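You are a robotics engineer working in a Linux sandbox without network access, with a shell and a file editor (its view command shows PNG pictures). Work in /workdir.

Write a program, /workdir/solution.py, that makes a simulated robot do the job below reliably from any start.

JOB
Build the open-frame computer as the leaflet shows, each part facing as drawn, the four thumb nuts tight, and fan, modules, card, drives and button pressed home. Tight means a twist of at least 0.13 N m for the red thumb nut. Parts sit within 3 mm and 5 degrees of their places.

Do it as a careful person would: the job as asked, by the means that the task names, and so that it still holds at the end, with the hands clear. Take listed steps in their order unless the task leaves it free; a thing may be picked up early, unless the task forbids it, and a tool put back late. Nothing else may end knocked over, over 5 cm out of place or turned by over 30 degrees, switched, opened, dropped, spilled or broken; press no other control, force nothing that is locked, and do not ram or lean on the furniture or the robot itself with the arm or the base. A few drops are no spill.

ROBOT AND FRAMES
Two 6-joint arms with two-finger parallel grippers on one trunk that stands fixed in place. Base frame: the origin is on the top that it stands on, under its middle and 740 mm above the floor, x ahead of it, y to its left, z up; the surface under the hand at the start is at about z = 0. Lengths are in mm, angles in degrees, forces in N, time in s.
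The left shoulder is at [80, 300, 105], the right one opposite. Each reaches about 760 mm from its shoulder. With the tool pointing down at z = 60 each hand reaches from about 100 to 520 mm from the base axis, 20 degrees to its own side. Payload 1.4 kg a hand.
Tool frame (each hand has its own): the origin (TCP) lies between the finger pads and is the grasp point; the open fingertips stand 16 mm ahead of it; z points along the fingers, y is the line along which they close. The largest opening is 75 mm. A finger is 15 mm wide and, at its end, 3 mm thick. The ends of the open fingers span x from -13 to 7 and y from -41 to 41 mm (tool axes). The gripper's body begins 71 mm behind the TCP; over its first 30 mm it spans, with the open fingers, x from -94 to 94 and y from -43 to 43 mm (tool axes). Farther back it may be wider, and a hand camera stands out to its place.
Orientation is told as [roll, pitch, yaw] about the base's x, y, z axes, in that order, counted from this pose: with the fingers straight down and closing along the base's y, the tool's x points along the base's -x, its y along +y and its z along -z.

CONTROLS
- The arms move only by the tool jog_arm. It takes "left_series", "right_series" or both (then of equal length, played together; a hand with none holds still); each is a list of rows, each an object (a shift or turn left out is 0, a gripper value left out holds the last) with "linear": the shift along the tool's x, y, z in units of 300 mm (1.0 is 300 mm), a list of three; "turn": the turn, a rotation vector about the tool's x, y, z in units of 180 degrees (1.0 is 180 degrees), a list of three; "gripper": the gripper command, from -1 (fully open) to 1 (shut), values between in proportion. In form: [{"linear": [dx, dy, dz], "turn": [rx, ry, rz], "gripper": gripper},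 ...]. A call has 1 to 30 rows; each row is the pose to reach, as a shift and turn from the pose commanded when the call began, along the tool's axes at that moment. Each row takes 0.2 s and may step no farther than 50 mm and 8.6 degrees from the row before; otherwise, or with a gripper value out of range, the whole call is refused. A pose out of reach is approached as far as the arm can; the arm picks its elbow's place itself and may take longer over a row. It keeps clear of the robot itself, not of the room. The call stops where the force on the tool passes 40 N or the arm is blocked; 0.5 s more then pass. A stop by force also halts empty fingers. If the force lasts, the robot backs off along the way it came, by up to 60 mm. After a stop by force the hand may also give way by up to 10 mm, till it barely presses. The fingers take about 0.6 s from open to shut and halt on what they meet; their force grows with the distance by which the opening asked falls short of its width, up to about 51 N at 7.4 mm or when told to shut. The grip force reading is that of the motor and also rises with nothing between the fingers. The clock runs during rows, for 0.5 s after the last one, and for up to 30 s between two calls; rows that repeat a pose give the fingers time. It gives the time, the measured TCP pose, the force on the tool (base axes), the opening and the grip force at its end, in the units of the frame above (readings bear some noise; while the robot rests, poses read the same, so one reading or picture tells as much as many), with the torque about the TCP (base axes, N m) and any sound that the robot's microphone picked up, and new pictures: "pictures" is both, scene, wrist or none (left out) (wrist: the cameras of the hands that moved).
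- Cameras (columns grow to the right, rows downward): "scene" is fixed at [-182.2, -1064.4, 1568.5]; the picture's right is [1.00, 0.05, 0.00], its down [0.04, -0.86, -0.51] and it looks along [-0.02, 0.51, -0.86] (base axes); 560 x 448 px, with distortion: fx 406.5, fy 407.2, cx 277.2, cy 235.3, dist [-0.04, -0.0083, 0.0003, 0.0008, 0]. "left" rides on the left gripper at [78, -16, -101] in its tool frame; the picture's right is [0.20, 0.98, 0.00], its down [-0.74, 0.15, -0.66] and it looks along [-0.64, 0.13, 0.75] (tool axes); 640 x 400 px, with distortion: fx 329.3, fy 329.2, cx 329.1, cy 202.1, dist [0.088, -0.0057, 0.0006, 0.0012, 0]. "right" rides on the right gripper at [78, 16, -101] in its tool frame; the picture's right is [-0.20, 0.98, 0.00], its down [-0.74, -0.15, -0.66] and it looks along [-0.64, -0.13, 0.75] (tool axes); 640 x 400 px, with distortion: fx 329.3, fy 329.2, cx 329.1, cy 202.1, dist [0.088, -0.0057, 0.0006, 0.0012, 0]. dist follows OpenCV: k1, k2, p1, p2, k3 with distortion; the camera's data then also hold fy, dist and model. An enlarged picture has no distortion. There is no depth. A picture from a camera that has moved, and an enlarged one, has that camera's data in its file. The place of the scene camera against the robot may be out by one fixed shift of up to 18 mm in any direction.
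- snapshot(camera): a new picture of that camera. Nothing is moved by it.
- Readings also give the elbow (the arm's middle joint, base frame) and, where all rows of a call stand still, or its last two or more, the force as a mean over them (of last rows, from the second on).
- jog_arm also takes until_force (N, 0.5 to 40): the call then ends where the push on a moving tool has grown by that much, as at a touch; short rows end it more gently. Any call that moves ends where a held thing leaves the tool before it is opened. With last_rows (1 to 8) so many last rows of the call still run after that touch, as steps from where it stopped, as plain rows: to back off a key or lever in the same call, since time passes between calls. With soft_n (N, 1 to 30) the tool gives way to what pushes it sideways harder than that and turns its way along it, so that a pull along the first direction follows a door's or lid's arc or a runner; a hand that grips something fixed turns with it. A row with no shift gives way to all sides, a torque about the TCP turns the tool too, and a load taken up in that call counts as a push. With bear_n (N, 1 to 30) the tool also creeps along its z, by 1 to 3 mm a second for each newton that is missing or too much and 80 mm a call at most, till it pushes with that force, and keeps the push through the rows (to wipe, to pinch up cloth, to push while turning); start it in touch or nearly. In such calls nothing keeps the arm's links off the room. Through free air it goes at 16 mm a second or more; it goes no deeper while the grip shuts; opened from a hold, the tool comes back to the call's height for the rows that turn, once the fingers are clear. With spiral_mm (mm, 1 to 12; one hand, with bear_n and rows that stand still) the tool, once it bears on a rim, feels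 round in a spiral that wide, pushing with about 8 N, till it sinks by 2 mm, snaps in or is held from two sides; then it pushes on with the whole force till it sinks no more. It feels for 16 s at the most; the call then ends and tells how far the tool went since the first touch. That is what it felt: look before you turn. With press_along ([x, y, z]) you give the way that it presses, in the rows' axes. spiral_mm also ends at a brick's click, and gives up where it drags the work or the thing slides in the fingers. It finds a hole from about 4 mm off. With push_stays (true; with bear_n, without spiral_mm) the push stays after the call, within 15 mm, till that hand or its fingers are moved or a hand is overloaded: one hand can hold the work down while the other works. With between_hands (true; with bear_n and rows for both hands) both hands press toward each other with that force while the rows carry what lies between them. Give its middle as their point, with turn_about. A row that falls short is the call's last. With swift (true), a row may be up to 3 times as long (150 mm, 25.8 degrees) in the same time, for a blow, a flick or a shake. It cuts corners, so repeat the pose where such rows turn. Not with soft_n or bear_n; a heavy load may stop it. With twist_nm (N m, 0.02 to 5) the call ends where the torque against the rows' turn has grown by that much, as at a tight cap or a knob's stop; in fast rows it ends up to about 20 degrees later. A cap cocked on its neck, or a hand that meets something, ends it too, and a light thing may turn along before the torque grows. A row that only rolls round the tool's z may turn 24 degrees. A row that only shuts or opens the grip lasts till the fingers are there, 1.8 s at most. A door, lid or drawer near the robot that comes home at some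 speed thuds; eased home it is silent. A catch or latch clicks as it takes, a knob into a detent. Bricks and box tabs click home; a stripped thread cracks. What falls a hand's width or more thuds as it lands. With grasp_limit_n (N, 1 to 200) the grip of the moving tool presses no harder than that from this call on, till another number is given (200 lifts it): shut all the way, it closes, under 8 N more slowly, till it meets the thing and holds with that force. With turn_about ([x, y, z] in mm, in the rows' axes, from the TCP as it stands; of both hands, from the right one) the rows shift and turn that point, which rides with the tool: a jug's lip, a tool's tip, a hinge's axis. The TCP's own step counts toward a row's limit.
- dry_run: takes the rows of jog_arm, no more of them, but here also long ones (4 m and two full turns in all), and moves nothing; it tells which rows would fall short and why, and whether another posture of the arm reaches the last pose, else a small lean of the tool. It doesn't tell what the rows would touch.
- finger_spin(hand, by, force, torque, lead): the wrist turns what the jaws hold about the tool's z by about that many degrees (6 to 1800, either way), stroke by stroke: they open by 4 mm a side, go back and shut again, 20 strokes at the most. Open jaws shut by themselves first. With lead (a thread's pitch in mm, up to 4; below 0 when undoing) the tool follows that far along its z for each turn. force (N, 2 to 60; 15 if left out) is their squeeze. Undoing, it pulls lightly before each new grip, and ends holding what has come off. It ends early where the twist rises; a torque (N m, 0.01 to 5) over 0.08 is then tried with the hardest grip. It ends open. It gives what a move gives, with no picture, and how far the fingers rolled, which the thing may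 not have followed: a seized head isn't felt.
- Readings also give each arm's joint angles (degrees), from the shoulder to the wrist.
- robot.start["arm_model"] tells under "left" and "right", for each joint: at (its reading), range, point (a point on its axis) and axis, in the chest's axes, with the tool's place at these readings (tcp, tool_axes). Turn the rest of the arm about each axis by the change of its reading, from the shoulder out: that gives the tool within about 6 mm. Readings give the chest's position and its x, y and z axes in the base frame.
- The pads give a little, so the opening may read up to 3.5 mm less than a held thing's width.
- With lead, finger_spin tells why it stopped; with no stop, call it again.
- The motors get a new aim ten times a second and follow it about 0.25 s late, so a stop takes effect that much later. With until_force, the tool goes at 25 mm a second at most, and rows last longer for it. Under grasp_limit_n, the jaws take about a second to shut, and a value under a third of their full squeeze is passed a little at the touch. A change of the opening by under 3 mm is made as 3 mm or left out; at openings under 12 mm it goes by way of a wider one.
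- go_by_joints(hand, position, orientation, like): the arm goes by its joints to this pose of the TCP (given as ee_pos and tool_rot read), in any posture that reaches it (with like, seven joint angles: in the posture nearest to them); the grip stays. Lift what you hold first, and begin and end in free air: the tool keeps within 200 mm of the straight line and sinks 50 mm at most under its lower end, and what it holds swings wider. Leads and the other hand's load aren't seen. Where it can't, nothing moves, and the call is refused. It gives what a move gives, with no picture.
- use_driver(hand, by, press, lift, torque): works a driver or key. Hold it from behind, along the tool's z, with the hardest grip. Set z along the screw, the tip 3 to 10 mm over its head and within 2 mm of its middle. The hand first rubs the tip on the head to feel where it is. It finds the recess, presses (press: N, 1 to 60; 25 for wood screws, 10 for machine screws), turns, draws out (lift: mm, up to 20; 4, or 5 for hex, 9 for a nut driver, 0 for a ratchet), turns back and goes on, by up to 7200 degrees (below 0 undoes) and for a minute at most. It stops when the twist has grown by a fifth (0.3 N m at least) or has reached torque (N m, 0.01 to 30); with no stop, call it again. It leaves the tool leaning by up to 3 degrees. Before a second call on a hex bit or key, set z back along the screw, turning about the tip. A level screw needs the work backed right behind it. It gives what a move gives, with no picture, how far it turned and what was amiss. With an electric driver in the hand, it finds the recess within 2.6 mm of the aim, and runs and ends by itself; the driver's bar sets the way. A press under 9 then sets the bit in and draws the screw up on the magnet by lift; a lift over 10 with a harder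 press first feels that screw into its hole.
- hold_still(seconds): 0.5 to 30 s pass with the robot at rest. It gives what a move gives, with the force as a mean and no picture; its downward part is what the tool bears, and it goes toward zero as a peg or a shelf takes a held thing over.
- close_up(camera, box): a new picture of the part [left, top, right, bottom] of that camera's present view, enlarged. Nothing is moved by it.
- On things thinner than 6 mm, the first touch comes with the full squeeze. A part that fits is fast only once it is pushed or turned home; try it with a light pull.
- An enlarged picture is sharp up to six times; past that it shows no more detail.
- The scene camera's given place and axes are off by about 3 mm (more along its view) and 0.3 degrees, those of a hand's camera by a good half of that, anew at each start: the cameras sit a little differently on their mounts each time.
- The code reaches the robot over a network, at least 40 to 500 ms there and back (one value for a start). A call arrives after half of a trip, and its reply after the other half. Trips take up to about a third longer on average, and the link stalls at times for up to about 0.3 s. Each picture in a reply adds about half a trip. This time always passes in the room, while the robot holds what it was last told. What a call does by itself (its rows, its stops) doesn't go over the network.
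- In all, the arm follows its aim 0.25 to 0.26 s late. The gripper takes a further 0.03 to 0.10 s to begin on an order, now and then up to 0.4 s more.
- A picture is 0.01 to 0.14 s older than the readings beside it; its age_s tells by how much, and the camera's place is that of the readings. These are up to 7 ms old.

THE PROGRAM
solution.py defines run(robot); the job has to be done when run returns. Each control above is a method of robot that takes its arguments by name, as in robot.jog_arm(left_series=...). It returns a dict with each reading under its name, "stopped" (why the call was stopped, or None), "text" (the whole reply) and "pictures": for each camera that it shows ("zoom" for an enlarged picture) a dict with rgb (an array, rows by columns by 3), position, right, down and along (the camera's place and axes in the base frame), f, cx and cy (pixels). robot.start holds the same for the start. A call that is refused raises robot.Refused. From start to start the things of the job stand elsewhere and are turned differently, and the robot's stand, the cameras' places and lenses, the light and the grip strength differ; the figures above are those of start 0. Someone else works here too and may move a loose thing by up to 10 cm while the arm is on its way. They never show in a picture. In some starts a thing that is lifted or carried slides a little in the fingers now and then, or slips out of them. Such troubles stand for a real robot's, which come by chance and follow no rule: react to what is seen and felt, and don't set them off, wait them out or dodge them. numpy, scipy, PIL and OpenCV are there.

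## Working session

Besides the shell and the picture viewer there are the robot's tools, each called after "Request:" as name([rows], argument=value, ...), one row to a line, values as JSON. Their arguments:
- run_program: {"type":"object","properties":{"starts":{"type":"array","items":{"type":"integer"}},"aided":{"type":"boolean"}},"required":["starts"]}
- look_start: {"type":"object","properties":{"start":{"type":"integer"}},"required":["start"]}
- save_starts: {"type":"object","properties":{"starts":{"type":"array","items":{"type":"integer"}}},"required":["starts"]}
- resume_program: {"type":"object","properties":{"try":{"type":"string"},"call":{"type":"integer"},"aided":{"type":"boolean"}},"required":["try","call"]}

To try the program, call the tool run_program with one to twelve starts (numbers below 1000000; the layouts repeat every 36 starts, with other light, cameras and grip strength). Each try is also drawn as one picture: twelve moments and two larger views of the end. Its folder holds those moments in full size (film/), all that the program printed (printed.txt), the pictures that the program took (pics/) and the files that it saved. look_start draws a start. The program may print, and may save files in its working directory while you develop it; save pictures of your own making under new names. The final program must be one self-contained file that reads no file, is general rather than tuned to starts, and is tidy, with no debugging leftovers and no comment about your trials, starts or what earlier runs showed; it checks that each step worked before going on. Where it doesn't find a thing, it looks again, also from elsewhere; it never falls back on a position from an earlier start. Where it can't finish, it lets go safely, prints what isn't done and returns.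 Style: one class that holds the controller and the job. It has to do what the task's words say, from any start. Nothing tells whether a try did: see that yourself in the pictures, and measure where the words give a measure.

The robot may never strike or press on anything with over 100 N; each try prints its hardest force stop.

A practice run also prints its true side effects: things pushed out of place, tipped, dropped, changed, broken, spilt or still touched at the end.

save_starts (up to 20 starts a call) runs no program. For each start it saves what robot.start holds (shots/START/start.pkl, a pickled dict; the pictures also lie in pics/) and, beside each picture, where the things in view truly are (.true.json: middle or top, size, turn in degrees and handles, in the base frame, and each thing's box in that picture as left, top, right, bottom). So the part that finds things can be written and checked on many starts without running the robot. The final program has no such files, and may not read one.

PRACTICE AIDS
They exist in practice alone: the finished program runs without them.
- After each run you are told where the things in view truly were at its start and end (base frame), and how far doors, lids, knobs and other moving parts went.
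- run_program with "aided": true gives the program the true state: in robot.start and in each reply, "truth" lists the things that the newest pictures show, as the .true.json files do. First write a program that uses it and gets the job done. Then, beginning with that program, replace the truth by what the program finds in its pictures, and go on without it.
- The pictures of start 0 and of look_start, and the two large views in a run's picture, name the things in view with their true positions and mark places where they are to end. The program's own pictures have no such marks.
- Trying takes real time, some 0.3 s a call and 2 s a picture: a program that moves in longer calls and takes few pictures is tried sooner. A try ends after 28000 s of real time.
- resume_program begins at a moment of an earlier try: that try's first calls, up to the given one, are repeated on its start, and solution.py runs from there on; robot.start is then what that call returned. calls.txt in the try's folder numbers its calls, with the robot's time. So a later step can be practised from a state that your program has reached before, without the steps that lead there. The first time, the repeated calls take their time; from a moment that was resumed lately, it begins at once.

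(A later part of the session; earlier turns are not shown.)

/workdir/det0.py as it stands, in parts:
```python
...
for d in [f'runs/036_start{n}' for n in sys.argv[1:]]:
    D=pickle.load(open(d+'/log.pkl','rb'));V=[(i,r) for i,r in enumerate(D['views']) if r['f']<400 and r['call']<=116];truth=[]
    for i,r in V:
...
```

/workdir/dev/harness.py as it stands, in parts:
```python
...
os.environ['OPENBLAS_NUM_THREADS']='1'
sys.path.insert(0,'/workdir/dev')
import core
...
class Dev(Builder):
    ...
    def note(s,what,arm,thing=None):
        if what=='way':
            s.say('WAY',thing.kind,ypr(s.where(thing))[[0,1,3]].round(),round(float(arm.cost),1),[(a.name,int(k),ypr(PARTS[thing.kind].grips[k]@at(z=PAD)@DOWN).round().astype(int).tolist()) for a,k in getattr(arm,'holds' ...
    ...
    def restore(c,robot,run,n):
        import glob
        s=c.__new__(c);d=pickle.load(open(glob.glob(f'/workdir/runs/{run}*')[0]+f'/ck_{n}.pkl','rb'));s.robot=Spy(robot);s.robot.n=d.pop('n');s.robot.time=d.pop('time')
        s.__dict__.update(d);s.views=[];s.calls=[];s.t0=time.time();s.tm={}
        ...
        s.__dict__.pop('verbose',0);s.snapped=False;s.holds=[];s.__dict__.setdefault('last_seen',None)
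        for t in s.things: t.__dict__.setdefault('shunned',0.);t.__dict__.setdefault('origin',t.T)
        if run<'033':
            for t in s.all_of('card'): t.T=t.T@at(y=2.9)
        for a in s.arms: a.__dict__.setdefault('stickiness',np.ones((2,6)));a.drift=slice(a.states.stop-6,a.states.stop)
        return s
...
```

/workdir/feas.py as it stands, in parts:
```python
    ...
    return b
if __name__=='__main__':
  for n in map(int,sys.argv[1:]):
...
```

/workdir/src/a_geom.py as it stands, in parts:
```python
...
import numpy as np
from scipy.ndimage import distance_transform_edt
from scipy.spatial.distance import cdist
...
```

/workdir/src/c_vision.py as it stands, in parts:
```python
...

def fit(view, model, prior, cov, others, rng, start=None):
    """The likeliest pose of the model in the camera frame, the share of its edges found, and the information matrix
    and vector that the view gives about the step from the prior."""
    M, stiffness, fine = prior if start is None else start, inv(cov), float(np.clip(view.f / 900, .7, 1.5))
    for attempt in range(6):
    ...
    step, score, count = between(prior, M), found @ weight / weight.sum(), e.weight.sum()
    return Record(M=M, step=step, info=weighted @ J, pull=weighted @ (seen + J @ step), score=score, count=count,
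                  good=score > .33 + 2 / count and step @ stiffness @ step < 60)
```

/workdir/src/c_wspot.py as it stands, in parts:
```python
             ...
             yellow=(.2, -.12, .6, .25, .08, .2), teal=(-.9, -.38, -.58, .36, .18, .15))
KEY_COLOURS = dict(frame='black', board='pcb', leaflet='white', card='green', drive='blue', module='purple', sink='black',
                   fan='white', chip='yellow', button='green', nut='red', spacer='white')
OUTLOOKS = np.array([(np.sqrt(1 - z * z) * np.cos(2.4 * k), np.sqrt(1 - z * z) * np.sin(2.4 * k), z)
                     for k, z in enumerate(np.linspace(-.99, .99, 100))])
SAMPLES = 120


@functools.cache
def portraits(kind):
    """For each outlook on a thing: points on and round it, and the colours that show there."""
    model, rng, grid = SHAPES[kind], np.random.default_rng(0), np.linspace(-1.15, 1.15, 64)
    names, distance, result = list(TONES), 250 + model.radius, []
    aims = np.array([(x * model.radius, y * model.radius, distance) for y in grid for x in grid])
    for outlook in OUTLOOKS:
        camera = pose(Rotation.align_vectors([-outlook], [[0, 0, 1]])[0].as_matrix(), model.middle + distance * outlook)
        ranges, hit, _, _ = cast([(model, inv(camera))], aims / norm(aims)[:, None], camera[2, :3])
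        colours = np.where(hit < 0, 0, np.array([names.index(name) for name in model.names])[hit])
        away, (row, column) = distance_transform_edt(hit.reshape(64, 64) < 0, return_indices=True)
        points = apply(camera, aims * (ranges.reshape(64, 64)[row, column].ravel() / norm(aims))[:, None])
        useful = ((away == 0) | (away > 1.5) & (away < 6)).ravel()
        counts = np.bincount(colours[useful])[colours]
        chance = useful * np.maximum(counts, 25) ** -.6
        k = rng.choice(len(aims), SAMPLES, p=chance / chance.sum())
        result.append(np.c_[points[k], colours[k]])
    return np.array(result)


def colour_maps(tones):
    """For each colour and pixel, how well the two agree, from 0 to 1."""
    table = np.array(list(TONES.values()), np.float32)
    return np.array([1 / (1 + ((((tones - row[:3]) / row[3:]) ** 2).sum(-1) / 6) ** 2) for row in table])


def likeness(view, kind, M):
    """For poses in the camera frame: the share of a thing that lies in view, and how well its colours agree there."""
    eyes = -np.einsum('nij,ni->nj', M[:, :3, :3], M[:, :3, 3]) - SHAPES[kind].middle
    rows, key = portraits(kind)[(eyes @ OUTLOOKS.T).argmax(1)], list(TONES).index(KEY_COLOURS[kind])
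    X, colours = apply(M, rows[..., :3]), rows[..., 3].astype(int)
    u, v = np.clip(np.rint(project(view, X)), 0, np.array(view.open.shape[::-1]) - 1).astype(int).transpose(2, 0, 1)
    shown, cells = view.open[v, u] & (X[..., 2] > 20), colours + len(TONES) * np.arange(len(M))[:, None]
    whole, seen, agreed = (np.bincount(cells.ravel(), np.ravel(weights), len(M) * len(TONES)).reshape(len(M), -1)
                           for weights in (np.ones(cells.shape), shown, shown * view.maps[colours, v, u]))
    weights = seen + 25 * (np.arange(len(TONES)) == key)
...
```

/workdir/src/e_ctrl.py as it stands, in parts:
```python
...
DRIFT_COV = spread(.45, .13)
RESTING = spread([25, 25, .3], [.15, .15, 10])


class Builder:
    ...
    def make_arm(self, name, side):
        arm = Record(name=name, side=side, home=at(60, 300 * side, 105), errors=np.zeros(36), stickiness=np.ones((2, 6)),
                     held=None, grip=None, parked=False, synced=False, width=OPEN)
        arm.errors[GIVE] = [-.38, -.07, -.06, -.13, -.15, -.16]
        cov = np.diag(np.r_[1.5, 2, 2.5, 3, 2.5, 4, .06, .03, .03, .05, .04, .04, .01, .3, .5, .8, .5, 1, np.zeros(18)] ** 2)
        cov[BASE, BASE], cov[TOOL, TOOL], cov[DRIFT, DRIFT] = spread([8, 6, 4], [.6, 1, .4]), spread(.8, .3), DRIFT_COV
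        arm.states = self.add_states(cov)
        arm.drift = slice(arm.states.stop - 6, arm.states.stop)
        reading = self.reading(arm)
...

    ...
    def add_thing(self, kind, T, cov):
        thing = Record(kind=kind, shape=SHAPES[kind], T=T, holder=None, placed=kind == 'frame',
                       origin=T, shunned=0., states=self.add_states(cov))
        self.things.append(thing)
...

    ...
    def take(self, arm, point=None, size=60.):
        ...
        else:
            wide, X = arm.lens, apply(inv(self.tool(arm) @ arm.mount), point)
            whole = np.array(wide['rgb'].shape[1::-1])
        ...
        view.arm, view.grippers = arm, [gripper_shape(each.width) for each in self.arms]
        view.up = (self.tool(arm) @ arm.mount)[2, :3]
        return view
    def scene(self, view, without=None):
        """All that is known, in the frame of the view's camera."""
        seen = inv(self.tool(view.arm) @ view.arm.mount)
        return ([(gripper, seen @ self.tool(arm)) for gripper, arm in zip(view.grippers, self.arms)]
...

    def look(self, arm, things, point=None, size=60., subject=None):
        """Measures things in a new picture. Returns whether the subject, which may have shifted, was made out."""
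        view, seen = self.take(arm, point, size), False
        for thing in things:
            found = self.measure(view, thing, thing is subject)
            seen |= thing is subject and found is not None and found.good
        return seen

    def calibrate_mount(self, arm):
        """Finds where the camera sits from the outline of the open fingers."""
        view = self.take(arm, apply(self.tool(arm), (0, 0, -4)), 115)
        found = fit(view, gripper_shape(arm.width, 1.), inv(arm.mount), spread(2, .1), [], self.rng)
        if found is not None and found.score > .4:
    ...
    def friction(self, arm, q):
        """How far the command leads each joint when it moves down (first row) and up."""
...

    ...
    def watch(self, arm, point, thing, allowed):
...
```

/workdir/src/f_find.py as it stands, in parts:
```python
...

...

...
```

```bash
cd /workdir && python - <<'E'
from ed import *
s=open('src/c_wspot.py').read()
head=s[:s.index("KEY_COLOURS = ")]
open('src/c_wspot.py','w').write(head+'''OUTLOOKS = np.array([(np.sqrt(1 - z * z) * np.cos(2.4 * k), np.sqrt(1 - z * z) * np.sin(2.4 * k), z)
                     for k, z in enumerate(np.linspace(.2, .995, 48))])
SAMPLES = 120


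def pattern(kind, key, places=(EYE,), stand=None):
    """How parts of a kind may rest: their poses over a point of the table, their stand, and the colour that marks them."""
    members = [(SHAPES[kind], place) for place in places] + ([(SHAPES[stand], EYE)] if stand else [])
    corners = np.concatenate([apply(place, model.hull) for model, place in members])
    return Record(kind=kind, key=list(TONES).index(key), places=places, stand=stand, members=members, portraits=None,
                  middle=(corners.min(0) + corners.max(0)) / 2, radius=norm(np.ptp(corners, axis=0)) / 2)


DELIVERED = [pattern('frame', 'black', [at(z=PLATE_Z)]), pattern('board', 'pcb', [at(z=21.6)], 'board_stand'),
             pattern('leaflet', 'white'), pattern('card', 'green', [at(-1.2, 0, 4)], 'card_stand'),
             pattern('drive', 'blue', [at(20, 0, 4), at(-20, 0, 4)], 'drive_stand'),
             pattern('module', 'purple', [at(0, 18.9, 4), at(0, -18.9, 4)], 'module_stand'),
             pattern('sink', 'black'), pattern('fan', 'white'), pattern('chip', 'yellow', [at(z=14)], 'chip_stand'),
             pattern('button', 'green'), pattern('nut', 'red'), pattern('spacer', 'white')]


def portraits(sought):
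    """For each outlook on a pattern: points on and round it, and the colours that show there."""
    if sought.portraits is None:
        rng, grid, distance = np.random.default_rng(0), np.linspace(-1.15, 1.15, 64) * sought.radius, 250 + sought.radius
        aims = np.array([(x, y, distance) for y in grid for x in grid])
        aims, rows = aims / norm(aims)[:, None], []
        for outlook in OUTLOOKS:
            camera = pose(Rotation.align_vectors([-outlook], [[0, 0, 1]])[0].as_matrix(), sought.middle + distance * outlook)
            ranges, hit, _, _ = cast([(model, inv(camera) @ place) for model, place in sought.members], aims, camera[2, :3])
            colours = np.array([0 if h < 0 else list(TONES).index(sought.members[h // 1000][0].names[h % 1000]) for h in hit])
            away, nearest = distance_transform_edt(hit.reshape(64, 64) < 0, return_indices=True)
            points = apply(camera, aims * ranges.reshape(64, 64)[tuple(nearest)].reshape(-1, 1))
            useful = ((away == 0) | (away > 1.5) & (away < 6)).ravel()
            chance = useful * np.maximum(np.bincount(colours[useful])[colours], 20) ** -.6
            rows.append(np.c_[points, colours][rng.choice(len(aims), SAMPLES, p=chance / chance.sum())])
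        sought.portraits = np.array(rows, np.float32)
    return sought.portraits


def colour_maps(tones):
    """For each colour and pixel, how well the two agree, from 0 to 1."""
    table = np.array(list(TONES.values()), np.float32)
    return np.array([1 / (1 + (((tones - row[:3]) ** 2 @ row[3:] ** -2) / 6) ** 2) for row in table])


def likeness(view, sought, M):
    """For poses of a pattern in the camera frame: the share of it that lies in view, and how well its colours agree there."""
    eyes = -np.einsum('nij,ni->nj', M[:, :3, :3], M[:, :3, 3]) - sought.middle
    rows, M = portraits(sought)[(eyes @ OUTLOOKS.T).argmax(1)], M.astype(np.float32)
    X, colours = rows[..., :3] @ M[:, :3, :3].transpose(0, 2, 1) + M[:, None, :3, 3], rows[..., 3].astype(int)
    u, v = (np.clip(X[..., axis] * (float(view.f) / np.maximum(X[..., 2], 1)) + float(view.centre[axis] + .5), 0,
                    view.open.shape[1 - axis] - 1).astype(int) for axis in (0, 1))
    shown, cells = view.open[v, u], colours + len(TONES) * np.arange(len(M))[:, None]
    whole, seen, agreed = (np.bincount(cells.ravel(), np.ravel(weights), len(M) * len(TONES)).reshape(len(M), -1)
                           for weights in (np.ones(cells.shape), shown, shown * view.maps[colours, v, u]))
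    weights, key = seen + 25 * (np.arange(len(TONES)) == sought.key), sought.key
    share = np.minimum(seen[:, 1:].sum(1) / whole[:, 1:].sum(1).clip(1), 1.3 * seen[:, key] / whole[:, key].clip(1))
    return share, np.exp((weights * np.log((agreed + .1) / (seen + 1) + .03)).sum(1) / weights.sum(1))


def on_table(points):
    return (points[..., 0] > 20) & (points[..., 0] < 700) & (np.abs(points[..., 1]) < 860)


def spot(view, camera, sought, rng):
    """Poses on the table, best first, at which a pattern would give the colours of the view, with their merits."""
    radius, back, marks = sought.radius, inv(camera), portraits(sought).reshape(-1, 4)
    marks = marks[marks[:, 3] == sought.key, :3]
    _, blobs, stats, _ = cv2.connectedComponentsWithStats((view.unexplained & (view.maps[sought.key] > .5)).astype(np.uint8))
    v, u = np.nonzero((blobs > 0) & (stats[blobs, 4] > 5))
    if not len(u):
        return []
    chance = stats[blobs[v, u], 4] ** (-.3 if radius > 100 else -.7)
    k = rng.choice(len(u), min(4000 if radius > 25 else 1200, 400 + 4 * len(u)), p=chance / chance.sum())
    sight, marks = rays(view, np.c_[u[k], v[k]]) @ camera[:3, :3].T, marks[rng.integers(len(marks), size=len(k))]
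    yaws, hits = rng.uniform(0, 2 * np.pi, len(k)), camera[:3, 3] + sight * (marks[:, 2:] - camera[2, 3]) / sight[:, 2:]
    centres = hits[:, :2] @ [1, 1j] - marks[:, :2] @ [1, 1j] * np.exp(1j * yaws)

    def poses(guesses):
        T = np.tile(EYE, (len(guesses), 1, 1))
        T[:, :3, :3], T[:, :2, 3] = Rotation.from_rotvec(guesses[:, 2:] * [0, 0, 1]).as_matrix(), guesses[:, :2]
        return T

    def merit(guesses):
        share, agreement = likeness(view, sought, back @ poses(guesses))
        facing = sought.kind != 'leaflet' or (np.sin(guesses[:, 2]) < -.8) & (guesses[:, 0] > 450)
        return agreement * np.minimum(share / (.45 if radius > 100 else .7), 1) * (on_table(guesses[:, :2]) & facing)

    guesses, best = np.c_[centres.real, centres.imag, yaws], []
    merits = merit(guesses)
    while len(best) < 12 and merits.max() > .2:
        best.append(guesses[merits.argmax()])
        alike = (radius < 25) | (np.cos(guesses[:, 2] - best[-1][2]) > .8)
        merits[alike & (norm(guesses[:, :2] - best[-1][:2]) < .4 * radius + 4)] = 0
    if not best:
        return []
    best = np.array(best)
    for scale in np.geomspace(.14, .012, 9):
        trials = best[:, None] + rng.normal(0, scale, (len(best), 30, 3)) * (np.arange(30) > 0)[:, None] * [radius, radius, 1.3]
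        merits = merit(trials.reshape(-1, 3)).reshape(-1, 30)
        best = trials[np.arange(len(best)), merits.argmax(1)]
    return sorted(zip(merits.max(1), poses(best)), key=lambda entry: -entry[0])


''')
method('src/e_ctrl.py','jump','''
    def camera(self, arm):
        return self.tool(arm) @ arm.mount

    def expect(self, arm, thing):
        """Where the arm's camera should see a thing, and how that depends on all the states."""
        W = self.where(thing)
        H = self.sensitivity(thing.holder, W) - self.sensitivity(arm, W)
        H[:, thing.states] += np.eye(6)
        return inv(self.camera(arm)) @ W, H

    def upset(self, thing=None, arm=None):
        """The covariance, over all states, of a sudden shift of a thing and of a fault in what is known of an arm."""
        cov = np.zeros(self.cov.shape)
        if thing is not None and thing.holder is None:
            cov[thing.states, thing.states] = spread([3, 3, 2], [3, 3, 5]) * min(1, 60 / thing.shape.radius)
        elif thing is not None:
            A = adjoint(inv(thing.T) @ at(z=PAD))
            cov[thing.states, thing.states] = A @ spread([3, .3, 3], [1, 6, 1.5]) @ A.T
        if arm is not None:
            cov[arm.states, arm.states] = .08 * ARM_COV
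        return cov

    def learn(self, view, thing, found):
        """Updates all states with a fit."""
        prior, H = self.expect(view.arm, thing)
        eye = apply(inv(found.M), (0, 0, 0))
        ray = np.r_[eye * (norm(eye) * .2 / view.f + .25) / thing.shape.radius, 0, 0, 0]
        soften = inv(np.eye(6) + found.info @ (spread(.1, 7 / thing.shape.radius) + np.outer(ray, ray)))
        self.correct(H, soften @ found.info, soften @ (found.pull + found.info @ between(prior, found.M)))
''')
method('src/e_ctrl.py','measure','''
    def measure(self, view, thing, upset=None):
        """Fits a thing to a view, and learns from it if the fit is good; a mediocre fit is tried again with the upset
        allowed for. Returns the fit, or None if too little shows."""
        (prior, H), others = self.expect(view.arm, thing), self.scene(view, thing)
        cov = H @ self.cov @ H.T + spread(.2, .1)
        found = fit(view, thing.shape, prior, cov, others, self.rng)
        if found is None or found.count < 20:
            return None
        if upset is not None and found.score < .65:
            shifted = fit(view, thing.shape, prior, cov + H @ upset @ H.T, others, self.rng)
            if shifted is not None and shifted.good and shifted.score > found.score + .08:
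                self.cov += upset
                found = shifted
        if found.good:
            self.learn(view, thing, found)
        return found
''')
method('src/e_ctrl.py','look','''
    def look(self, arm, things, point=None, size=60., subject=None):
        """Measures things in a new picture. Returns whether the subject, which may have shifted, was made out.
        In a wide picture the first large thing also puts the arm's calibration to the test."""
        view, seen, untested = self.take(arm, point, size), False, point is None
        for thing in things:
            upset = self.upset(thing) if thing is subject else self.upset(None, arm) if untested and thing.holder is None else None
            found = self.measure(view, thing, upset)
            untested &= found is None or found.count < 100
            seen |= thing is subject and found is not None and found.good
        return seen
''')
sub('src/c_vision.py',("pull=weighted @ (seen + J @ step)","pull=weighted @ seen"),("def fit(view, model, prior, cov, others, rng, start=None):","def fit(view, model, prior, cov, others, rng):"),
("M, stiffness, fine = prior if start is None else start, inv(cov)","M, stiffness, fine = prior, inv(cov)"),("about the step from the prior.","about a step from that pose."))
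sub('src/e_ctrl.py',("""        cov = np.diag(np.r_[1.5, 2, 2.5, 3, 2.5, 4, .06, .03, .03, .05, .04, .04, .01, .3, .5, .8, .5, 1, np.zeros(18)] ** 2)
        cov[BASE, BASE], cov[TOOL, TOOL], cov[DRIFT, DRIFT] = spread([8, 6, 4], [.6, 1, .4]), spread(.8, .3), DRIFT_COV
        arm.states = self.add_states(cov)
""","        arm.states = self.add_states(ARM_COV)\n"),
("RESTING = spread([25, 25, .3], [.15, .15, 10])\n","""ARM_COV = block_diag(np.diag(np.r_[1.5, 2, 2.5, 3, 2.5, 4, .06, .03, .03, .05, .04, .04, .01, .3, .5, .8, .5, 1] ** 2),
                     spread([8, 6, 4], [.6, 1, .4]), spread(.8, .3), DRIFT_COV)
TILT = dict(module=(3, .3), card=(.3, 2), drive=(.3, 1), leaflet=(2, .3))
"""),
("origin=T, shunned=0., ","origin=T, shunned=0., merit=0., "),
("stickiness=np.ones((2, 6)),\n","woods=[],\n"),(") * arm.stickiness",")"),("return (FRICTION + FRICTION_BY_LOAD * np.abs(self.lever(arm, q)))","return FRICTION + FRICTION_BY_LOAD * np.abs(self.lever(arm, q))"),
("        seen = inv(self.tool(view.arm) @ view.arm.mount)","        seen = inv(self.camera(view.arm))"),
("apply(inv(self.tool(arm) @ arm.mount), point)","apply(inv(self.camera(arm)), point)"),
("view.up = (self.tool(arm) @ arm.mount)[2, :3]","view.up = self.camera(arm)[2, :3]"),
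("point - (self.tool(other) @ other.mount)[:3, 3]","point - self.camera(other)[:3, 3]"))
sub('src/a_geom.py',("from scipy.ndimage","from scipy.linalg import block_diag\nfrom scipy.ndimage"))
sub('src/f_find.py',('''    def survey(self''','''    def read_colours(self, view):
        """Judges the view's colours against the table's. Returns whether the table's colour is known."""
        arm, camera, (height, width) = view.arm, self.camera(view.arm), view.valid.shape
        v, u = np.mgrid[1:height:3, 1:width:3]
        sight = rays(view, np.c_[u.ravel(), v.ravel()])
        down = sight @ camera[:3, :3].T
        masks = (cast(self.scene(view)[:2], sight, view.up)[1] >= 0,
                 on_table(camera[:3, 3] - down * camera[2, 3] / np.minimum(down[:, 2:], -1e-3)))
        hands, table = (cv2.resize(cv2.dilate(mask.reshape(u.shape).astype(np.uint8), np.ones((3, 3))), (width, height)) > 0
                        for mask in masks)
        view.open = view.valid & ~hands
        view.unexplained = view.open & table
        tones = np.log(cv2.GaussianBlur(view.rgb.astype(np.float32), (0, 0), .6) + 10) @ OPPONENT.T.astype(np.float32)
        wood = tones[view.unexplained & (tones[..., 1] > .12) & (tones[..., 2] > .2)]
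        if len(wood) > 5000:
            arm.woods.append(np.median(wood, 0))
        if arm.woods:
            view.maps = colour_maps(tones - np.median(arm.woods[-1:] * (len(arm.woods) // 2) + arm.woods, 0))
        return bool(arm.woods)

    def recognise(self, view, sought, T, place, agreement):
        """Checks a spotted part by its edges, then takes it for a known thing or a new one. Returns the thing, or None."""
        arm, kind, model = view.arm, sought.kind, SHAPES[sought.kind]
        back, turns, W = inv(self.camera(arm)), PARTS[kind].turns if kind in PARTS else [EYE], T @ place
        known = min((thing for thing in self.all_of(kind) if thing.holder is None and not any(thing is one for one in view.matched)),
                    key=lambda thing: norm(thing.T[:3, 3] - W[:3, 3]), default=None)
        if known is not None:
            W = min((W @ turn for turn in turns), key=lambda turned: norm(between(known.T, turned)[3:]))
        H = self.sensitivity(arm, W)
        doubt, tilt = np.sqrt(np.diag(H @ self.cov @ H.T)), np.array(TILT.get(kind, (.15, .15)))
        lean = np.eye(3) + np.outer(*2 * [inv(back @ W)[:3, 3] / norm(inv(back @ W)[:3, 3])]) * (doubt[2] / (.05 * model.radius + 1.5)) ** 2
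        cov = block_diag(lean * (.05 * model.radius + 1.5) ** 2, np.diag((np.r_[tilt + .4, 5] * DEG + doubt[3:]) ** 2))
        others = self.scene(view)[:2] + [(one, back @ T @ there) for one, there in sought.members if there is not place]
        found = fit(view, model, back @ W, cov, others, self.rng)
        self.note('spotted', view, (kind, agreement, found, W))
        if found is None or found.count < 15 or not found.good or found.score * agreement < CONVINCING:
            return None
        if known is not None:
            prior, H = self.expect(arm, known)
            step, room = between(prior, found.M), H @ self.cov @ H.T + inv(found.info + inv(cov)) + spread(.7, .5)
            step[5] *= len(turns) < 5
            if step @ inv(room) @ step > 35:
                if norm(step[:3]) < 18 + .1 * model.radius and norm(step[3:]) < 12 * DEG:
                    self.cov += self.upset(None if known.placed else known, arm)
                else:
                    known = None
        if known is None:
            A = adjoint(pose(W[:3, :3].T @ T[:3, :3]))
            known = self.add_thing(kind, W, A @ spread([40, 40, .4], [*tilt, 15]) @ A.T)
        self.learn(view, known, found)
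        known.merit = min(known.merit + found.score * agreement, 1.2)
        return known

    def discover(self, view, patterns=DELIVERED):
        """Finds things in a wide view by their colours."""
        view.matched = []
        for sought in patterns if self.read_colours(view) else ():
            camera, tried = self.camera(view.arm), []
            for agreement, T in spot(view, camera, sought, self.rng):
                pixel = project(view, apply(inv(camera) @ T, sought.middle))
                if agreement < .45 or len(tried) > 5 or any(norm(between(T, other)[:3]) < (1.2 if good else .15) * sought.radius and
                                                            (good or abs(between(T, other)[5]) < .3 or sought.radius < 25)
                                                            for other, good in tried):
                    continue
                things = []
                for place in sought.places:
                    drift = self.camera(view.arm) @ inv(camera) @ T
                    level = at(drift[0, 3], drift[1, 3], 0, np.arctan2(drift[1, 0], drift[0, 0]) / DEG)
                    things += filter(None, [self.recognise(view, sought, level, place, agreement)])
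                    view.matched += things[-1:]
                tried.append((T, bool(things)))
                if things:
                    hull = np.concatenate([apply(inv(camera) @ T @ place, model.hull) for model, place in sought.members])
                    outline = cv2.convexHull(project(view, hull[hull[:, 2] > 20]).astype(np.int32))
                    view.unexplained &= cv2.fillConvexPoly(np.zeros(view.open.shape, np.uint8), outline, 1) == 0
            self.weed(view, sought.kind)

    def weed(self, view, kind):
        """Drops the least convincing things of a kind where they overlap or are too many."""
        for thing in self.all_of(kind):
            X = apply(inv(self.camera(view.arm)) @ self.where(thing), thing.shape.hull)
            if not any(thing is one for one in view.matched) and X[:, 2].min() > 20 and lookup(view.open, project(view, X)).mean() > .9:
                thing.merit *= .6
        kept = []
        for thing in sorted(self.all_of(kind), key=lambda one: -one.merit - 9 * (one.holder is not None or one.placed and kind != 'frame')):
            if len(kept) < KIT[kind] and all(norm(self.where(thing)[:3, 3] - self.where(one)[:3, 3]) > 13 for one in kept):
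                kept.append(thing)
            else:
                self.things = [one for one in self.things if one is not thing]

    def add_stands(self):
        """Puts each stand where the parts are that rest on it."""
        for sought in DELIVERED:
            poses = [thing.T for thing in self.all_of(sought.kind) if thing.holder is None and not thing.placed
                     and abs(thing.T[2, 3] - sought.places[0][2, 3]) < 3 and thing.T[2, 2] > .98]
            if sought.stand and len(poses) == len(sought.places):
                mean = np.mean(poses, 0)
                T = at(mean[0, 3], mean[1, 3], 0, np.arctan2(mean[1, 0], mean[0, 0]) / DEG)
                if not any(norm(between(T, stand.T)[:3]) < 8 for stand in self.all_of(sought.stand)):
                    self.things = [thing for thing in self.things if thing.kind != sought.stand]
                    self.add_thing(sought.stand, T, spread([3, 3, .3], [.15, .15, 2]))

    def survey(self'''),
("                self.survey(arm, roll, self.rng.uniform(-14, 14))\n","                self.survey(arm, roll, self.rng.uniform(-14, 14))\n        self.add_stands()\n"))
sub('src/f_find.py',("                pixel = project(view, apply(inv(camera) @ T, sought.middle))\n",""))
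sub('src/c_wspot.py',("SAMPLES = 120\n","SAMPLES = 120\nCONVINCING = .27\n"))
sub('dev/harness.py',("        if what=='way':","""        if what=='spotted':
            k,a,f,W=thing;r=s.views[arm.no];r.setdefault('spots',[]).append((k,float(a),0 if f is None else float(f.score),W[:2,3].round()))
            if f is not None and f.good and f.count>=15 and f.score*a>=CONVINCING: r['fits'].append((k,f.M,float(f.score),True,None))
            return
        if what=='way':"""),
("a.__dict__.setdefault('stickiness',np.ones((2,6)))","a.__dict__.setdefault('woods',[])"),
("t.__dict__.setdefault('shunned',0.);","t.__dict__.setdefault('shunned',0.);t.__dict__.setdefault('merit',1.);"))
E
./mk.sh
cat > det1.py <<'E'
# replays logged surveys through discover: det1.py run-glob...
import sys,glob;sys.path.insert(0,'/workdir/dev')
from harness import *
import harness
class Fake:
    start=pickle.load(open('/workdir/shots/0/start.pkl','rb'));Refused=RuntimeError
def replay(d,show=False):
    D=pickle.load(open(d+'/log.pkl','rb'));so=sys.stdout;os.chdir('/tmp');b=Dev(Fake());sys.stdout=so;os.chdir('/workdir');truth=[];t0=time.time()
    for r in D['views']:
        for t in r['truth'] or []:
            if t['name'] in NAMES and r['call']<=117 and not any(k==tpose(t)[0] and norm(T[:3,3]-tpose(t)[1][:3,3])<5 for k,T in truth): truth.append(tpose(t))
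    for a in b.arms: a.read=a.cmd=b.parking(a);a.width=0
    for i,r in enumerate(D['views']):
        if r['f']>400 or r['call']>117: continue
        a=b.arms[r['arm']=='right'];o=b.partner(a);b.note_reading(o,chain(o.home,b.parking(o))[6]);o.cmd=o.read;a.mount=r['mount'];a.cmd=r['cmd'];a.width=r['width'];b.note_reading(a,chain(a.home,r['read'])[6])
        v=load_view(r);v.arm=a;v.grippers=[gripper_shape(x.width) for x in b.arms];v.up=b.camera(a)[2,:3];v.no=len(b.views);r=dict(r,fits=[]);b.views.append(r)
        b.discover(v);r['camera']=b.camera(a);r['things']=[(t.kind,t.T) for t in b.things]
        if show: print(v.no,r['arm'][0],' '.join(f'{k[:4]}{x:.2f}*{y:.2f}'+('' if x*y>=CONVINCING else '!') for k,x,y,p in r.get('spots',[])))
    b.add_stands();out=[];E=[]
    for t in b.things:
        c=[min((between(G@turn,t.T) for turn in (PARTS[k].turns if k in PARTS else [EYE])),key=lambda s:abs(s[5])) for k,G in truth if k==t.kind]
        if not c: out.append(t.kind+'?');continue
        e=dd(min(c,key=lambda s:norm(s[:2])));E.append(norm(e[:2]))
        if norm(e[:2])>7 or abs(e[2])>2 or (abs(e[5])>4 and t.shape.radius>25): out.append(f'{t.kind}{t.T[:2,3].round()}err{e[[0,1,2,5]].round()}')
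    print(d.split('/')[-1],f'{time.time()-t0:.0f}s median {np.median(E):.1f} missing',[(k,[G[:2,3].round() for kk,G in truth if kk==k and not any(norm(G[:2,3]-t.T[:2,3])<15 for t in b.all_of(k))]) for k in b.missing()],*out,flush=True)
    os.makedirs('/workdir/runs/rep',exist_ok=True);pickle.dump(dict(views=b.views),open('/workdir/runs/rep/log.pkl','wb'))
if __name__=='__main__':
    ds=[d for a in sys.argv[1:] for d in sorted(glob.glob('/workdir/runs/'+a))]
    if len(ds)==1: replay(ds[0],True)
    else:
        from multiprocessing import Pool
        Pool(2).map(replay,ds,1)
E
python det1.py 036_start38
```

```text
0 l fram0.64*0.20! fram0.63*0.22! fram0.63*0.22! fram0.61*0.12! fram0.57*0.12! fram0.56*0.29! driv0.79*0.48 driv0.79*0.81 sink0.67*0.33! sink0.65*0.16! sink0.64*0.29! sink0.63*0.18! sink0.61*0.15! sink0.58*0.12! fan0.60*0.10! fan0.57*0.13! fan0.56*0.08! fan0.56*0.05! fan0.56*0.11! fan0.54*0.10! spac0.82*0.06! spac0.81*0.11! spac0.79*0.07! spac0.78*0.07! spac0.78*0.12! spac0.76*0.07!
1 l fram0.56*0.06! fram0.50*0.06! fram0.49*0.10! fram0.48*0.15! fram0.48*0.20! fram0.45*0.09! boar0.52*0.15! leaf0.83*0.01! leaf0.80*0.05! leaf0.76*0.00! leaf0.75*0.05! leaf0.75*0.02! driv0.83*0.66 driv0.83*0.75 sink0.70*0.29! sink0.62*0.27! sink0.60*0.18! sink0.60*0.22! sink0.58*0.15! sink0.57*0.22! fan0.87*0.76 fan0.64*0.15! fan0.63*0.25! fan0.62*0.23! fan0.62*0.17! spac0.78*0.24! spac0.73*0.21! spac0.73*0.00! spac0.72*0.14! spac0.71*0.15! spac0.68*0.04!
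2 l fram0.57*0.11! fram0.53*0.06! fram0.51*0.12! fram0.50*0.10! fram0.50*0.14! fram0.49*0.19! boar0.69*0.26! boar0.56*0.26! boar0.52*0.12! boar0.51*0.14! boar0.47*0.15! leaf0.92*0.01! leaf0.91*0.00! leaf0.90*0.17! leaf0.88*0.00! leaf0.87*0.01! leaf0.86*0.02! driv0.80*0.75 driv0.80*0.66 sink0.68*0.17! sink0.65*0.14! sink0.65*0.18! sink0.65*0.16! sink0.64*0.18! sink0.64*0.15! fan0.65*0.19! fan0.61*0.22! fan0.60*0.22! fan0.59*0.14! fan0.59*0.15! fan0.59*0.11! spac0.78*0.08! spac0.74*0.07! spac0.73*0.07! spac0.73*0.12! spac0.73*0.15! spac0.67*0.13!
3 l fram0.60*0.10! fram0.54*0.35! fram0.51*0.19! fram0.50*0.07! fram0.49*0.11! fram0.49*0.17! boar0.76*0.67 boar0.54*0.17! boar0.53*0.10! boar0.53*0.12! leaf0.86*0.03! leaf0.83*0.01! leaf0.73*0.01! leaf0.67*0.01! leaf0.63*0.03! leaf0.53*0.12! modu0.74*0.60 modu0.74*0.80 sink0.61*0.15! sink0.60*0.10! sink0.58*0.11! sink0.58*0.13! sink0.57*0.17! sink0.56*0.13! fan0.56*0.17! fan0.55*0.06! fan0.54*0.14! fan0.54*0.26! fan0.53*0.08! fan0.52*0.15! spac0.70*0.16! spac0.68*0.16! spac0.68*0.19! spac0.68*0.10! spac0.67*0.13! spac0.65*0.17!
4 l fram0.61*0.15! fram0.55*0.11! fram0.54*0.20! fram0.54*0.17! fram0.51*0.11! fram0.48*0.13! boar0.73*0.69 boar0.45*0.02! leaf0.92*0.31 leaf0.89*0.56 leaf0.51*0.09! modu0.87*0.69 modu0.87*0.83 sink0.64*0.10! sink0.55*0.24! sink0.55*0.16! sink0.54*0.05! sink0.52*0.08! sink0.50*0.09! fan0.56*0.06! fan0.55*0.12! fan0.54*0.05! fan0.54*0.15! fan0.54*0.12! fan0.54*0.16! spac0.81*0.63 spac0.77*0.06! spac0.76*0.09! spac0.75*0.09! spac0.74*0.17! spac0.73*0.08!
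5 l fram0.94*0.63 fram0.79*0.16! fram0.73*0.21! fram0.70*0.16! fram0.70*0.13! fram0.69*0.17! boar0.58*0.13! boar0.56*0.11! boar0.56*0.11! boar0.51*0.05! boar0.50*0.25! boar0.50*0.16! leaf0.67*0.23! leaf0.66*0.22! leaf0.59*0.15! leaf0.54*0.15! leaf0.54*0.18! leaf0.53*0.17! sink0.73*0.19! sink0.72*0.31! sink0.72*0.40 sink0.65*0.24! sink0.63*0.19! sink0.62*0.25! fan0.70*0.21! fan0.68*0.17! fan0.68*0.13! fan0.66*0.10! fan0.65*0.14! fan0.64*0.10! butt0.72*0.61 nut0.69*0.65 nut0.61*0.23! nut0.56*0.31! nut0.49*0.30! spac0.82*0.48 spac0.82*0.76 spac0.80*0.61 spac0.79*0.18! spac0.78*0.22! spac0.74*0.07!
6 l fram0.69*0.09! fram0.69*0.17! fram0.69*0.31! fram0.63*0.23! fram0.63*0.07! fram0.62*0.24! boar0.53*0.10! boar0.48*0.13! boar0.46*0.10! boar0.45*0.09! sink0.73*0.21! sink0.72*0.18! sink0.71*0.16! sink0.71*0.20! sink0.70*0.19! sink0.69*0.20! fan0.66*0.08! fan0.66*0.18! fan0.65*0.11! fan0.65*0.17! fan0.64*0.13! fan0.64*0.17! chip0.50*0.15! chip0.49*0.26! chip0.45*0.24! nut0.76*0.72 nut0.74*0.66 nut0.67*0.64 nut0.59*0.80 nut0.57*0.33! spac0.90*0.75 spac0.87*0.66 spac0.78*0.12! spac0.78*0.15! spac0.75*0.15! spac0.74*0.12!
7 l fram0.67*0.11! fram0.63*0.10! fram0.60*0.13! fram0.60*0.08! fram0.56*0.10! fram0.51*0.10! sink0.74*0.17! sink0.66*0.17! sink0.66*0.16! sink0.61*0.13! sink0.61*0.08! sink0.59*0.13! fan0.70*0.13! fan0.70*0.09! fan0.66*0.09! fan0.66*0.10! fan0.65*0.11! fan0.64*0.08! spac0.76*0.10! spac0.76*0.13! spac0.74*0.07! spac0.74*0.09! spac0.71*0.06! spac0.70*0.06!
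8 l fram0.89*0.70 fram0.79*0.16! fram0.77*0.09! fram0.77*0.19! fram0.73*0.22! fram0.69*0.15! boar0.77*0.63 boar0.61*0.12! boar0.59*0.13! boar0.51*0.12! boar0.50*0.18! boar0.50*0.08! leaf0.57*0.13! leaf0.47*0.19! sink0.80*0.24! sink0.79*0.24! sink0.79*0.24! sink0.76*0.25! sink0.76*0.18! sink0.76*0.22! fan0.68*0.30! fan0.66*0.14! fan0.65*0.32! fan0.64*0.17! fan0.64*0.31! fan0.64*0.32! chip0.61*0.36! chip0.58*0.38! chip0.55*0.25! chip0.47*0.33! nut0.74*0.67 nut0.70*0.69 nut0.70*0.68 nut0.70*0.60 spac0.88*0.70 spac0.85*0.74 spac0.82*0.70 spac0.76*0.61 spac0.73*0.17! spac0.71*0.12!
9 l fram0.95*0.77 boar0.76*0.61 leaf0.86*0.58 sink0.74*0.18! sink0.73*0.16! sink0.73*0.21! sink0.71*0.18! sink0.71*0.21! sink0.70*0.17! fan0.65*0.23! fan0.65*0.15! fan0.65*0.17! fan0.65*0.16! fan0.64*0.23! fan0.64*0.21! butt0.62*0.44 spac0.72*0.13! spac0.70*0.14! spac0.69*0.12! spac0.67*0.15! spac0.64*0.12! spac0.62*0.12!
10 l fram0.53*0.06! fram0.53*0.11! fram0.52*0.21! fram0.51*0.30! fram0.49*0.23! fram0.49*0.09! boar0.69*0.53 leaf0.92*0.44 driv0.54*0.89 driv0.54*0.00! sink0.67*0.20! sink0.58*0.33! sink0.54*0.16! sink0.53*0.07! sink0.52*0.13! sink0.52*0.21! fan0.54*0.10! fan0.48*0.19! fan0.48*0.10! fan0.47*0.10! fan0.46*0.15! fan0.46*0.18! spac0.82*0.15! spac0.81*0.21! spac0.80*0.21! spac0.78*0.16! spac0.74*0.14! spac0.74*0.19!
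11 l fram0.65*0.08! fram0.65*0.07! fram0.59*0.08! fram0.56*0.11! fram0.53*0.12! fram0.52*0.06! boar0.56*0.56 leaf0.63*0.01! leaf0.57*0.32! leaf0.56*0.01! leaf0.55*0.07! driv0.61*0.00! driv0.61*0.58 sink0.76*0.16! sink0.70*0.23! sink0.70*0.19! sink0.69*0.21! sink0.68*0.12! sink0.67*0.11! fan0.68*0.61 fan0.63*0.15! fan0.61*0.14! fan0.60*0.16! fan0.58*0.16! fan0.57*0.12! spac0.84*0.12! spac0.80*0.18! spac0.78*0.14! spac0.75*0.12! spac0.73*0.17! spac0.73*0.10!
12 l fram0.63*0.15! fram0.58*0.06! fram0.52*0.08! fram0.52*0.13! fram0.48*0.15! fram0.47*0.20! leaf0.88*0.03! leaf0.86*0.01! leaf0.86*0.14! leaf0.85*0.03! leaf0.82*0.16! leaf0.79*0.15! driv0.75*0.73 driv0.75*0.71 sink0.66*0.14! sink0.64*0.29! sink0.60*0.26! sink0.58*0.20! sink0.58*0.14! sink0.57*0.18! fan0.77*0.67 fan0.53*0.11! fan0.53*0.07! fan0.51*0.07! fan0.51*0.06! fan0.49*0.07! spac0.84*0.24! spac0.77*0.10! spac0.77*0.07! spac0.76*0.10! spac0.74*0.11! spac0.74*0.10!
13 l fram0.49*0.08! fram0.46*0.14! fram0.45*0.24! leaf0.53*0.11! leaf0.47*0.09! sink0.59*0.12! sink0.59*0.10! sink0.58*0.10! sink0.58*0.08! sink0.58*0.14! sink0.52*0.08! fan0.47*0.06! fan0.45*0.09! spac0.79*0.14! spac0.75*0.00! spac0.71*0.00! spac0.70*0.12! spac0.70*0.00! spac0.68*0.00!
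14 l sink0.56*0.16!
15 l 
16 r fram0.64*0.19! fram0.60*0.17! fram0.59*0.29! fram0.59*0.18! fram0.52*0.12! fram0.50*0.12! card0.79*0.59 sink0.75*0.16! sink0.73*0.23! sink0.71*0.19! sink0.70*0.21! sink0.56*0.16! sink0.55*0.15! fan0.58*0.19! fan0.55*0.19! fan0.54*0.20! fan0.53*0.09! fan0.53*0.09! fan0.53*0.17! nut0.65*0.67 spac0.77*0.77 spac0.49*0.30! spac0.46*0.09!
17 r fram0.56*0.08! fram0.52*0.08! fram0.52*0.13! fram0.50*0.07! fram0.48*0.11! fram0.47*0.08! boar0.51*0.06! boar0.50*0.04! leaf0.61*0.02! leaf0.61*0.01! leaf0.57*0.02! leaf0.55*0.02! leaf0.54*0.02! leaf0.53*0.02! sink0.72*0.07! sink0.71*0.20! sink0.70*0.21! sink0.69*0.11! sink0.69*0.08! sink0.68*0.20! fan0.70*0.20! fan0.69*0.19! fan0.68*0.17! fan0.63*0.17! fan0.62*0.17! fan0.61*0.09! chip0.65*0.56 nut0.68*0.65 nut0.67*0.69 nut0.65*0.67 spac0.74*0.24! spac0.74*0.73 spac0.73*0.18! spac0.72*0.09! spac0.70*0.10! spac0.66*0.61
18 r fram0.81*0.12! fram0.74*0.36! fram0.68*0.80 fram0.64*0.06! fram0.64*0.16! fram0.63*0.06! leaf0.88*0.05! leaf0.85*0.04! leaf0.83*0.24! leaf0.80*0.39 card0.85*0.76 sink0.72*0.20! sink0.72*0.13! sink0.71*0.16! sink0.69*0.12! sink0.69*0.14! sink0.67*0.12! fan0.69*0.22! fan0.67*0.18! fan0.66*0.19! fan0.66*0.18! fan0.65*0.19! fan0.63*0.13! chip0.79*0.61 nut0.72*0.72 nut0.66*0.67 nut0.48*0.58 spac0.80*0.21! spac0.79*0.73 spac0.79*0.23! spac0.79*0.25! spac0.77*0.14! spac0.75*0.25!
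19 r fram0.81*0.79 fram0.64*0.14! leaf0.79*0.12! leaf0.79*0.13! leaf0.79*0.13! leaf0.78*0.04! leaf0.71*0.08! leaf0.70*0.13! sink0.81*0.55 sink0.71*0.14! sink0.69*0.16! sink0.63*0.12! sink0.61*0.27! fan0.65*0.16! fan0.64*0.17! fan0.63*0.15! fan0.62*0.16! fan0.61*0.12! fan0.58*0.17! chip0.70*0.47 nut0.69*0.62 spac0.78*0.79 spac0.75*0.19! spac0.74*0.19! spac0.71*0.14! spac0.70*0.19! spac0.70*0.15!
20 r fram0.76*0.79 fram0.54*0.19! fram0.54*0.14! fram0.50*0.25! fram0.49*0.20! boar0.52*0.12! boar0.50*0.10! boar0.50*0.08! boar0.46*0.14! leaf0.95*0.57 leaf0.89*0.13! card0.49*0.12! card0.46*0.12! sink0.57*0.20! sink0.56*0.20! sink0.54*0.14! sink0.50*0.14! fan0.58*0.16! fan0.50*0.12! fan0.49*0.14! fan0.48*0.13! fan0.47*0.16! fan0.47*0.13! butt0.63*0.61 spac0.81*0.11! spac0.74*0.09! spac0.73*0.14! spac0.72*0.15! spac0.70*0.17! spac0.69*0.13!
21 r fram0.70*0.19! fram0.68*0.10! fram0.66*0.21! fram0.62*0.20! fram0.61*0.21! fram0.56*0.21! boar0.81*0.66 leaf0.86*0.04! leaf0.85*0.06! leaf0.80*0.09! leaf0.75*0.02! leaf0.70*0.11! leaf0.70*0.06! driv0.74*0.82 driv0.74*0.69 modu0.85*0.70 modu0.85*0.78 sink0.67*0.18! sink0.67*0.17! sink0.63*0.26! sink0.63*0.14! sink0.61*0.12! sink0.61*0.19! fan0.58*0.15! fan0.57*0.16! fan0.56*0.16! fan0.56*0.17! fan0.55*0.13! fan0.54*0.20! spac0.76*0.04! spac0.75*0.26! spac0.73*0.68 spac0.72*0.13! spac0.71*0.43 spac0.70*0.05!
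22 r fram0.55*0.17! fram0.54*0.12! fram0.54*0.10! fram0.53*0.23! fram0.52*0.26! fram0.51*0.17! boar0.71*0.63 sink0.65*0.16! sink0.64*0.18! sink0.63*0.20! sink0.63*0.27! sink0.63*0.24! sink0.62*0.23! fan0.71*0.44 fan0.65*0.12! fan0.64*0.11! fan0.64*0.16! fan0.63*0.16! fan0.63*0.18! spac0.81*0.81 spac0.66*0.16! spac0.65*0.08! spac0.62*0.19! spac0.62*0.14! spac0.61*0.22!
23 r fram0.63*0.10! fram0.61*0.09! fram0.59*0.11! fram0.55*0.12! fram0.54*0.10! fram0.53*0.18! sink0.67*0.19! sink0.67*0.17! sink0.59*0.16! sink0.59*0.10! sink0.58*0.14! sink0.57*0.15! fan0.66*0.18! fan0.65*0.11! fan0.65*0.14! fan0.64*0.13! fan0.63*0.16! fan0.59*0.07! spac0.76*0.11! spac0.76*0.12! spac0.76*0.16! spac0.72*0.18! spac0.68*0.07! spac0.67*0.11!
24 r fram0.92*0.75 fram0.66*0.36! fram0.63*0.10! fram0.51*0.14! boar0.67*0.64 leaf0.50*0.28! leaf0.50*0.18! driv0.80*0.75 driv0.80*0.67 driv0.54*0.47! driv0.54*0.15! modu0.47*0.36! modu0.47*0.19! modu0.46*0.59 modu0.46*0.40! sink0.74*0.21! sink0.74*0.10! sink0.71*0.08! sink0.70*0.26! sink0.68*0.29! sink0.67*0.16! fan0.70*0.22! fan0.70*0.13! fan0.68*0.19! fan0.68*0.22! fan0.67*0.17! fan0.66*0.19! chip0.69*0.59 nut0.67*0.67 nut0.50*0.25! spac0.82*0.15! spac0.81*0.16! spac0.81*0.72 spac0.80*0.76 spac0.76*0.05! spac0.74*0.69
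25 r fram0.86*0.73 fram0.65*0.24! fram0.56*0.16! fram0.54*0.24! boar0.66*0.61 leaf0.71*0.13! leaf0.64*0.10! leaf0.63*0.84 modu0.79*0.81 modu0.79*0.80 sink0.66*0.13! sink0.65*0.30! sink0.65*0.17! sink0.63*0.24! sink0.62*0.23! sink0.62*0.18! fan0.72*0.16! fan0.70*0.15! fan0.69*0.21! fan0.69*0.13! fan0.68*0.22! fan0.64*0.17! chip0.64*0.53 nut0.72*0.67 nut0.70*0.73 nut0.69*0.66 nut0.50*0.20! spac0.86*0.81 spac0.79*0.74 spac0.79*0.13! spac0.76*0.81 spac0.72*0.16! spac0.71*0.12!
26 r fram0.89*0.77 fram0.49*0.16! boar0.51*0.15! boar0.47*0.11! boar0.46*0.17! boar0.45*0.16! leaf0.80*0.80 sink0.69*0.14! sink0.65*0.17! sink0.63*0.10! sink0.62*0.20! sink0.62*0.17! sink0.60*0.16! fan0.73*0.19! fan0.72*0.19! fan0.71*0.19! fan0.70*0.17! fan0.69*0.19! fan0.66*0.15! chip0.78*0.55 butt0.66*0.62 nut0.69*0.69 nut0.68*0.67 spac0.94*0.68 spac0.86*0.81 spac0.85*0.80 spac0.74*0.22! spac0.73*0.17! spac0.71*0.19!
27 r fram0.55*0.82 fram0.51*0.09! fram0.50*0.07! fram0.46*0.09! fram0.46*0.18! leaf0.71*0.25! leaf0.70*0.18! leaf0.66*0.10! leaf0.61*0.05! leaf0.60*0.03! leaf0.56*0.08! sink0.82*0.48 sink0.58*0.15! fan0.66*0.18! fan0.66*0.12! fan0.66*0.12! fan0.66*0.17! fan0.64*0.17! fan0.63*0.17! chip0.80*0.56 nut0.71*0.63 nut0.68*0.65 nut0.64*0.64 spac0.92*0.79 spac0.88*0.82 spac0.77*0.12! spac0.77*0.12! spac0.76*0.17! spac0.76*0.15!
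28 r fram0.72*0.09! fram0.66*0.12! fram0.62*0.15! fram0.59*0.06! fram0.59*0.12! fram0.58*0.09! boar0.53*0.05! boar0.51*0.08! boar0.50*0.06! boar0.49*0.08! boar0.48*0.06! leaf0.48*0.05! leaf0.47*0.03! sink0.75*0.21! sink0.72*0.18! sink0.71*0.10! sink0.71*0.15! sink0.70*0.12! sink0.70*0.22! fan0.63*0.10! fan0.63*0.10! fan0.62*0.09! fan0.60*0.09! fan0.60*0.11! fan0.60*0.13! nut0.75*0.63 nut0.72*0.67 spac0.95*0.85 spac0.92*0.87 spac0.70*0.72 spac0.68*0.22! spac0.68*0.08! spac0.67*0.00!
29 r fram0.61*0.21! fram0.60*0.06! fram0.55*0.12! fram0.53*0.16! fram0.51*0.07! fram0.51*0.05! leaf0.46*0.29! card0.90*0.78 sink0.69*0.09! sink0.62*0.10! sink0.62*0.22! sink0.62*0.24! sink0.61*0.11! sink0.61*0.15! fan0.58*0.14! fan0.58*0.14! fan0.57*0.12! fan0.57*0.12! fan0.56*0.10! fan0.56*0.07! nut0.69*0.60 nut0.67*0.73 spac0.66*0.15! spac0.61*0.13! spac0.60*0.13! spac0.60*0.07! spac0.56*0.14! spac0.55*0.06!
30 r fram0.50*0.05! fram0.50*0.07! sink0.74*0.06! sink0.73*0.10! sink0.72*0.10! sink0.72*0.07! sink0.71*0.09! sink0.64*0.07! fan0.66*0.19! fan0.64*0.20! fan0.62*0.07! fan0.62*0.12! fan0.61*0.08! fan0.59*0.08! spac0.55*0.08! spac0.55*0.12! spac0.55*0.11! spac0.55*0.08! spac0.54*0.10! spac0.50*0.07!
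31 r sink0.64*0.07! sink0.63*0.10! sink0.63*0.08! sink0.61*0.07! sink0.59*0.06! sink0.55*0.09! fan0.61*0.05! fan0.60*0.31! fan0.59*0.22! fan0.59*0.29! fan0.56*0.09! fan0.56*0.03! spac0.62*0.09! spac0.59*0.13! spac0.58*0.11! spac0.56*0.16! spac0.55*0.09! spac0.53*0.09!
036_start38 118s median 10.5 missing [] drive[340. 420.]err[ 4.  8.  0. -1.] drive[348. 458.]err[ 5.  9. -3. -1.] fan[201. 387.]err[-6.  5. -0. -1.] board[272. 226.]err[ 6.  4.  0. -1.] module[454. 213.]err[ 9.  3. -0. -1.] module[416. 209.]err[ 8.  2.  0. -1.] frame[310. -79.]err[ 9. -2. -0. -1.] sink[ 546. -372.]err[ -3. -15.  -0.  -1.] button[ 478. -126.]err[ 7. 10.  0.  5.] nut[ 398. -310.]err[-10.   7.  -0.   6.] spacer[ 374. -483.]err[ -7. -13.   0.  -4.] spacer[ 354. -379.]err[-4. 12. -0. -1.] nut[ 263. -479.]err[-7. 12. -0. -3.] nut[ 187. -379.]err[-4. 10. -0. -0.] nut[ 123. -212.]err[-4.  7. -0.  2.] spacer[ 210. -317.]err[-1. 10.  0.  1.] card[ 342. -590.]err[18. -8.  1. -1.] chip[ 326. -314.]err[ 9. -8.  0. -0.] leaflet[627. -47.]err[ 7.  9. -0. -1.] board_stand[272. 226.]err[ 6.  4.  0. -1.] card_stand[ 342. -590.]err[16. -7.  0. -1.] drive_stand[344. 439.]err[ 5.  8.  0. -1.] module_stand[435. 211.]err[ 9.  3.  0. -1.] chip_stand[ 326. -314.]err[ 9. -8.  0. -0.]
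```

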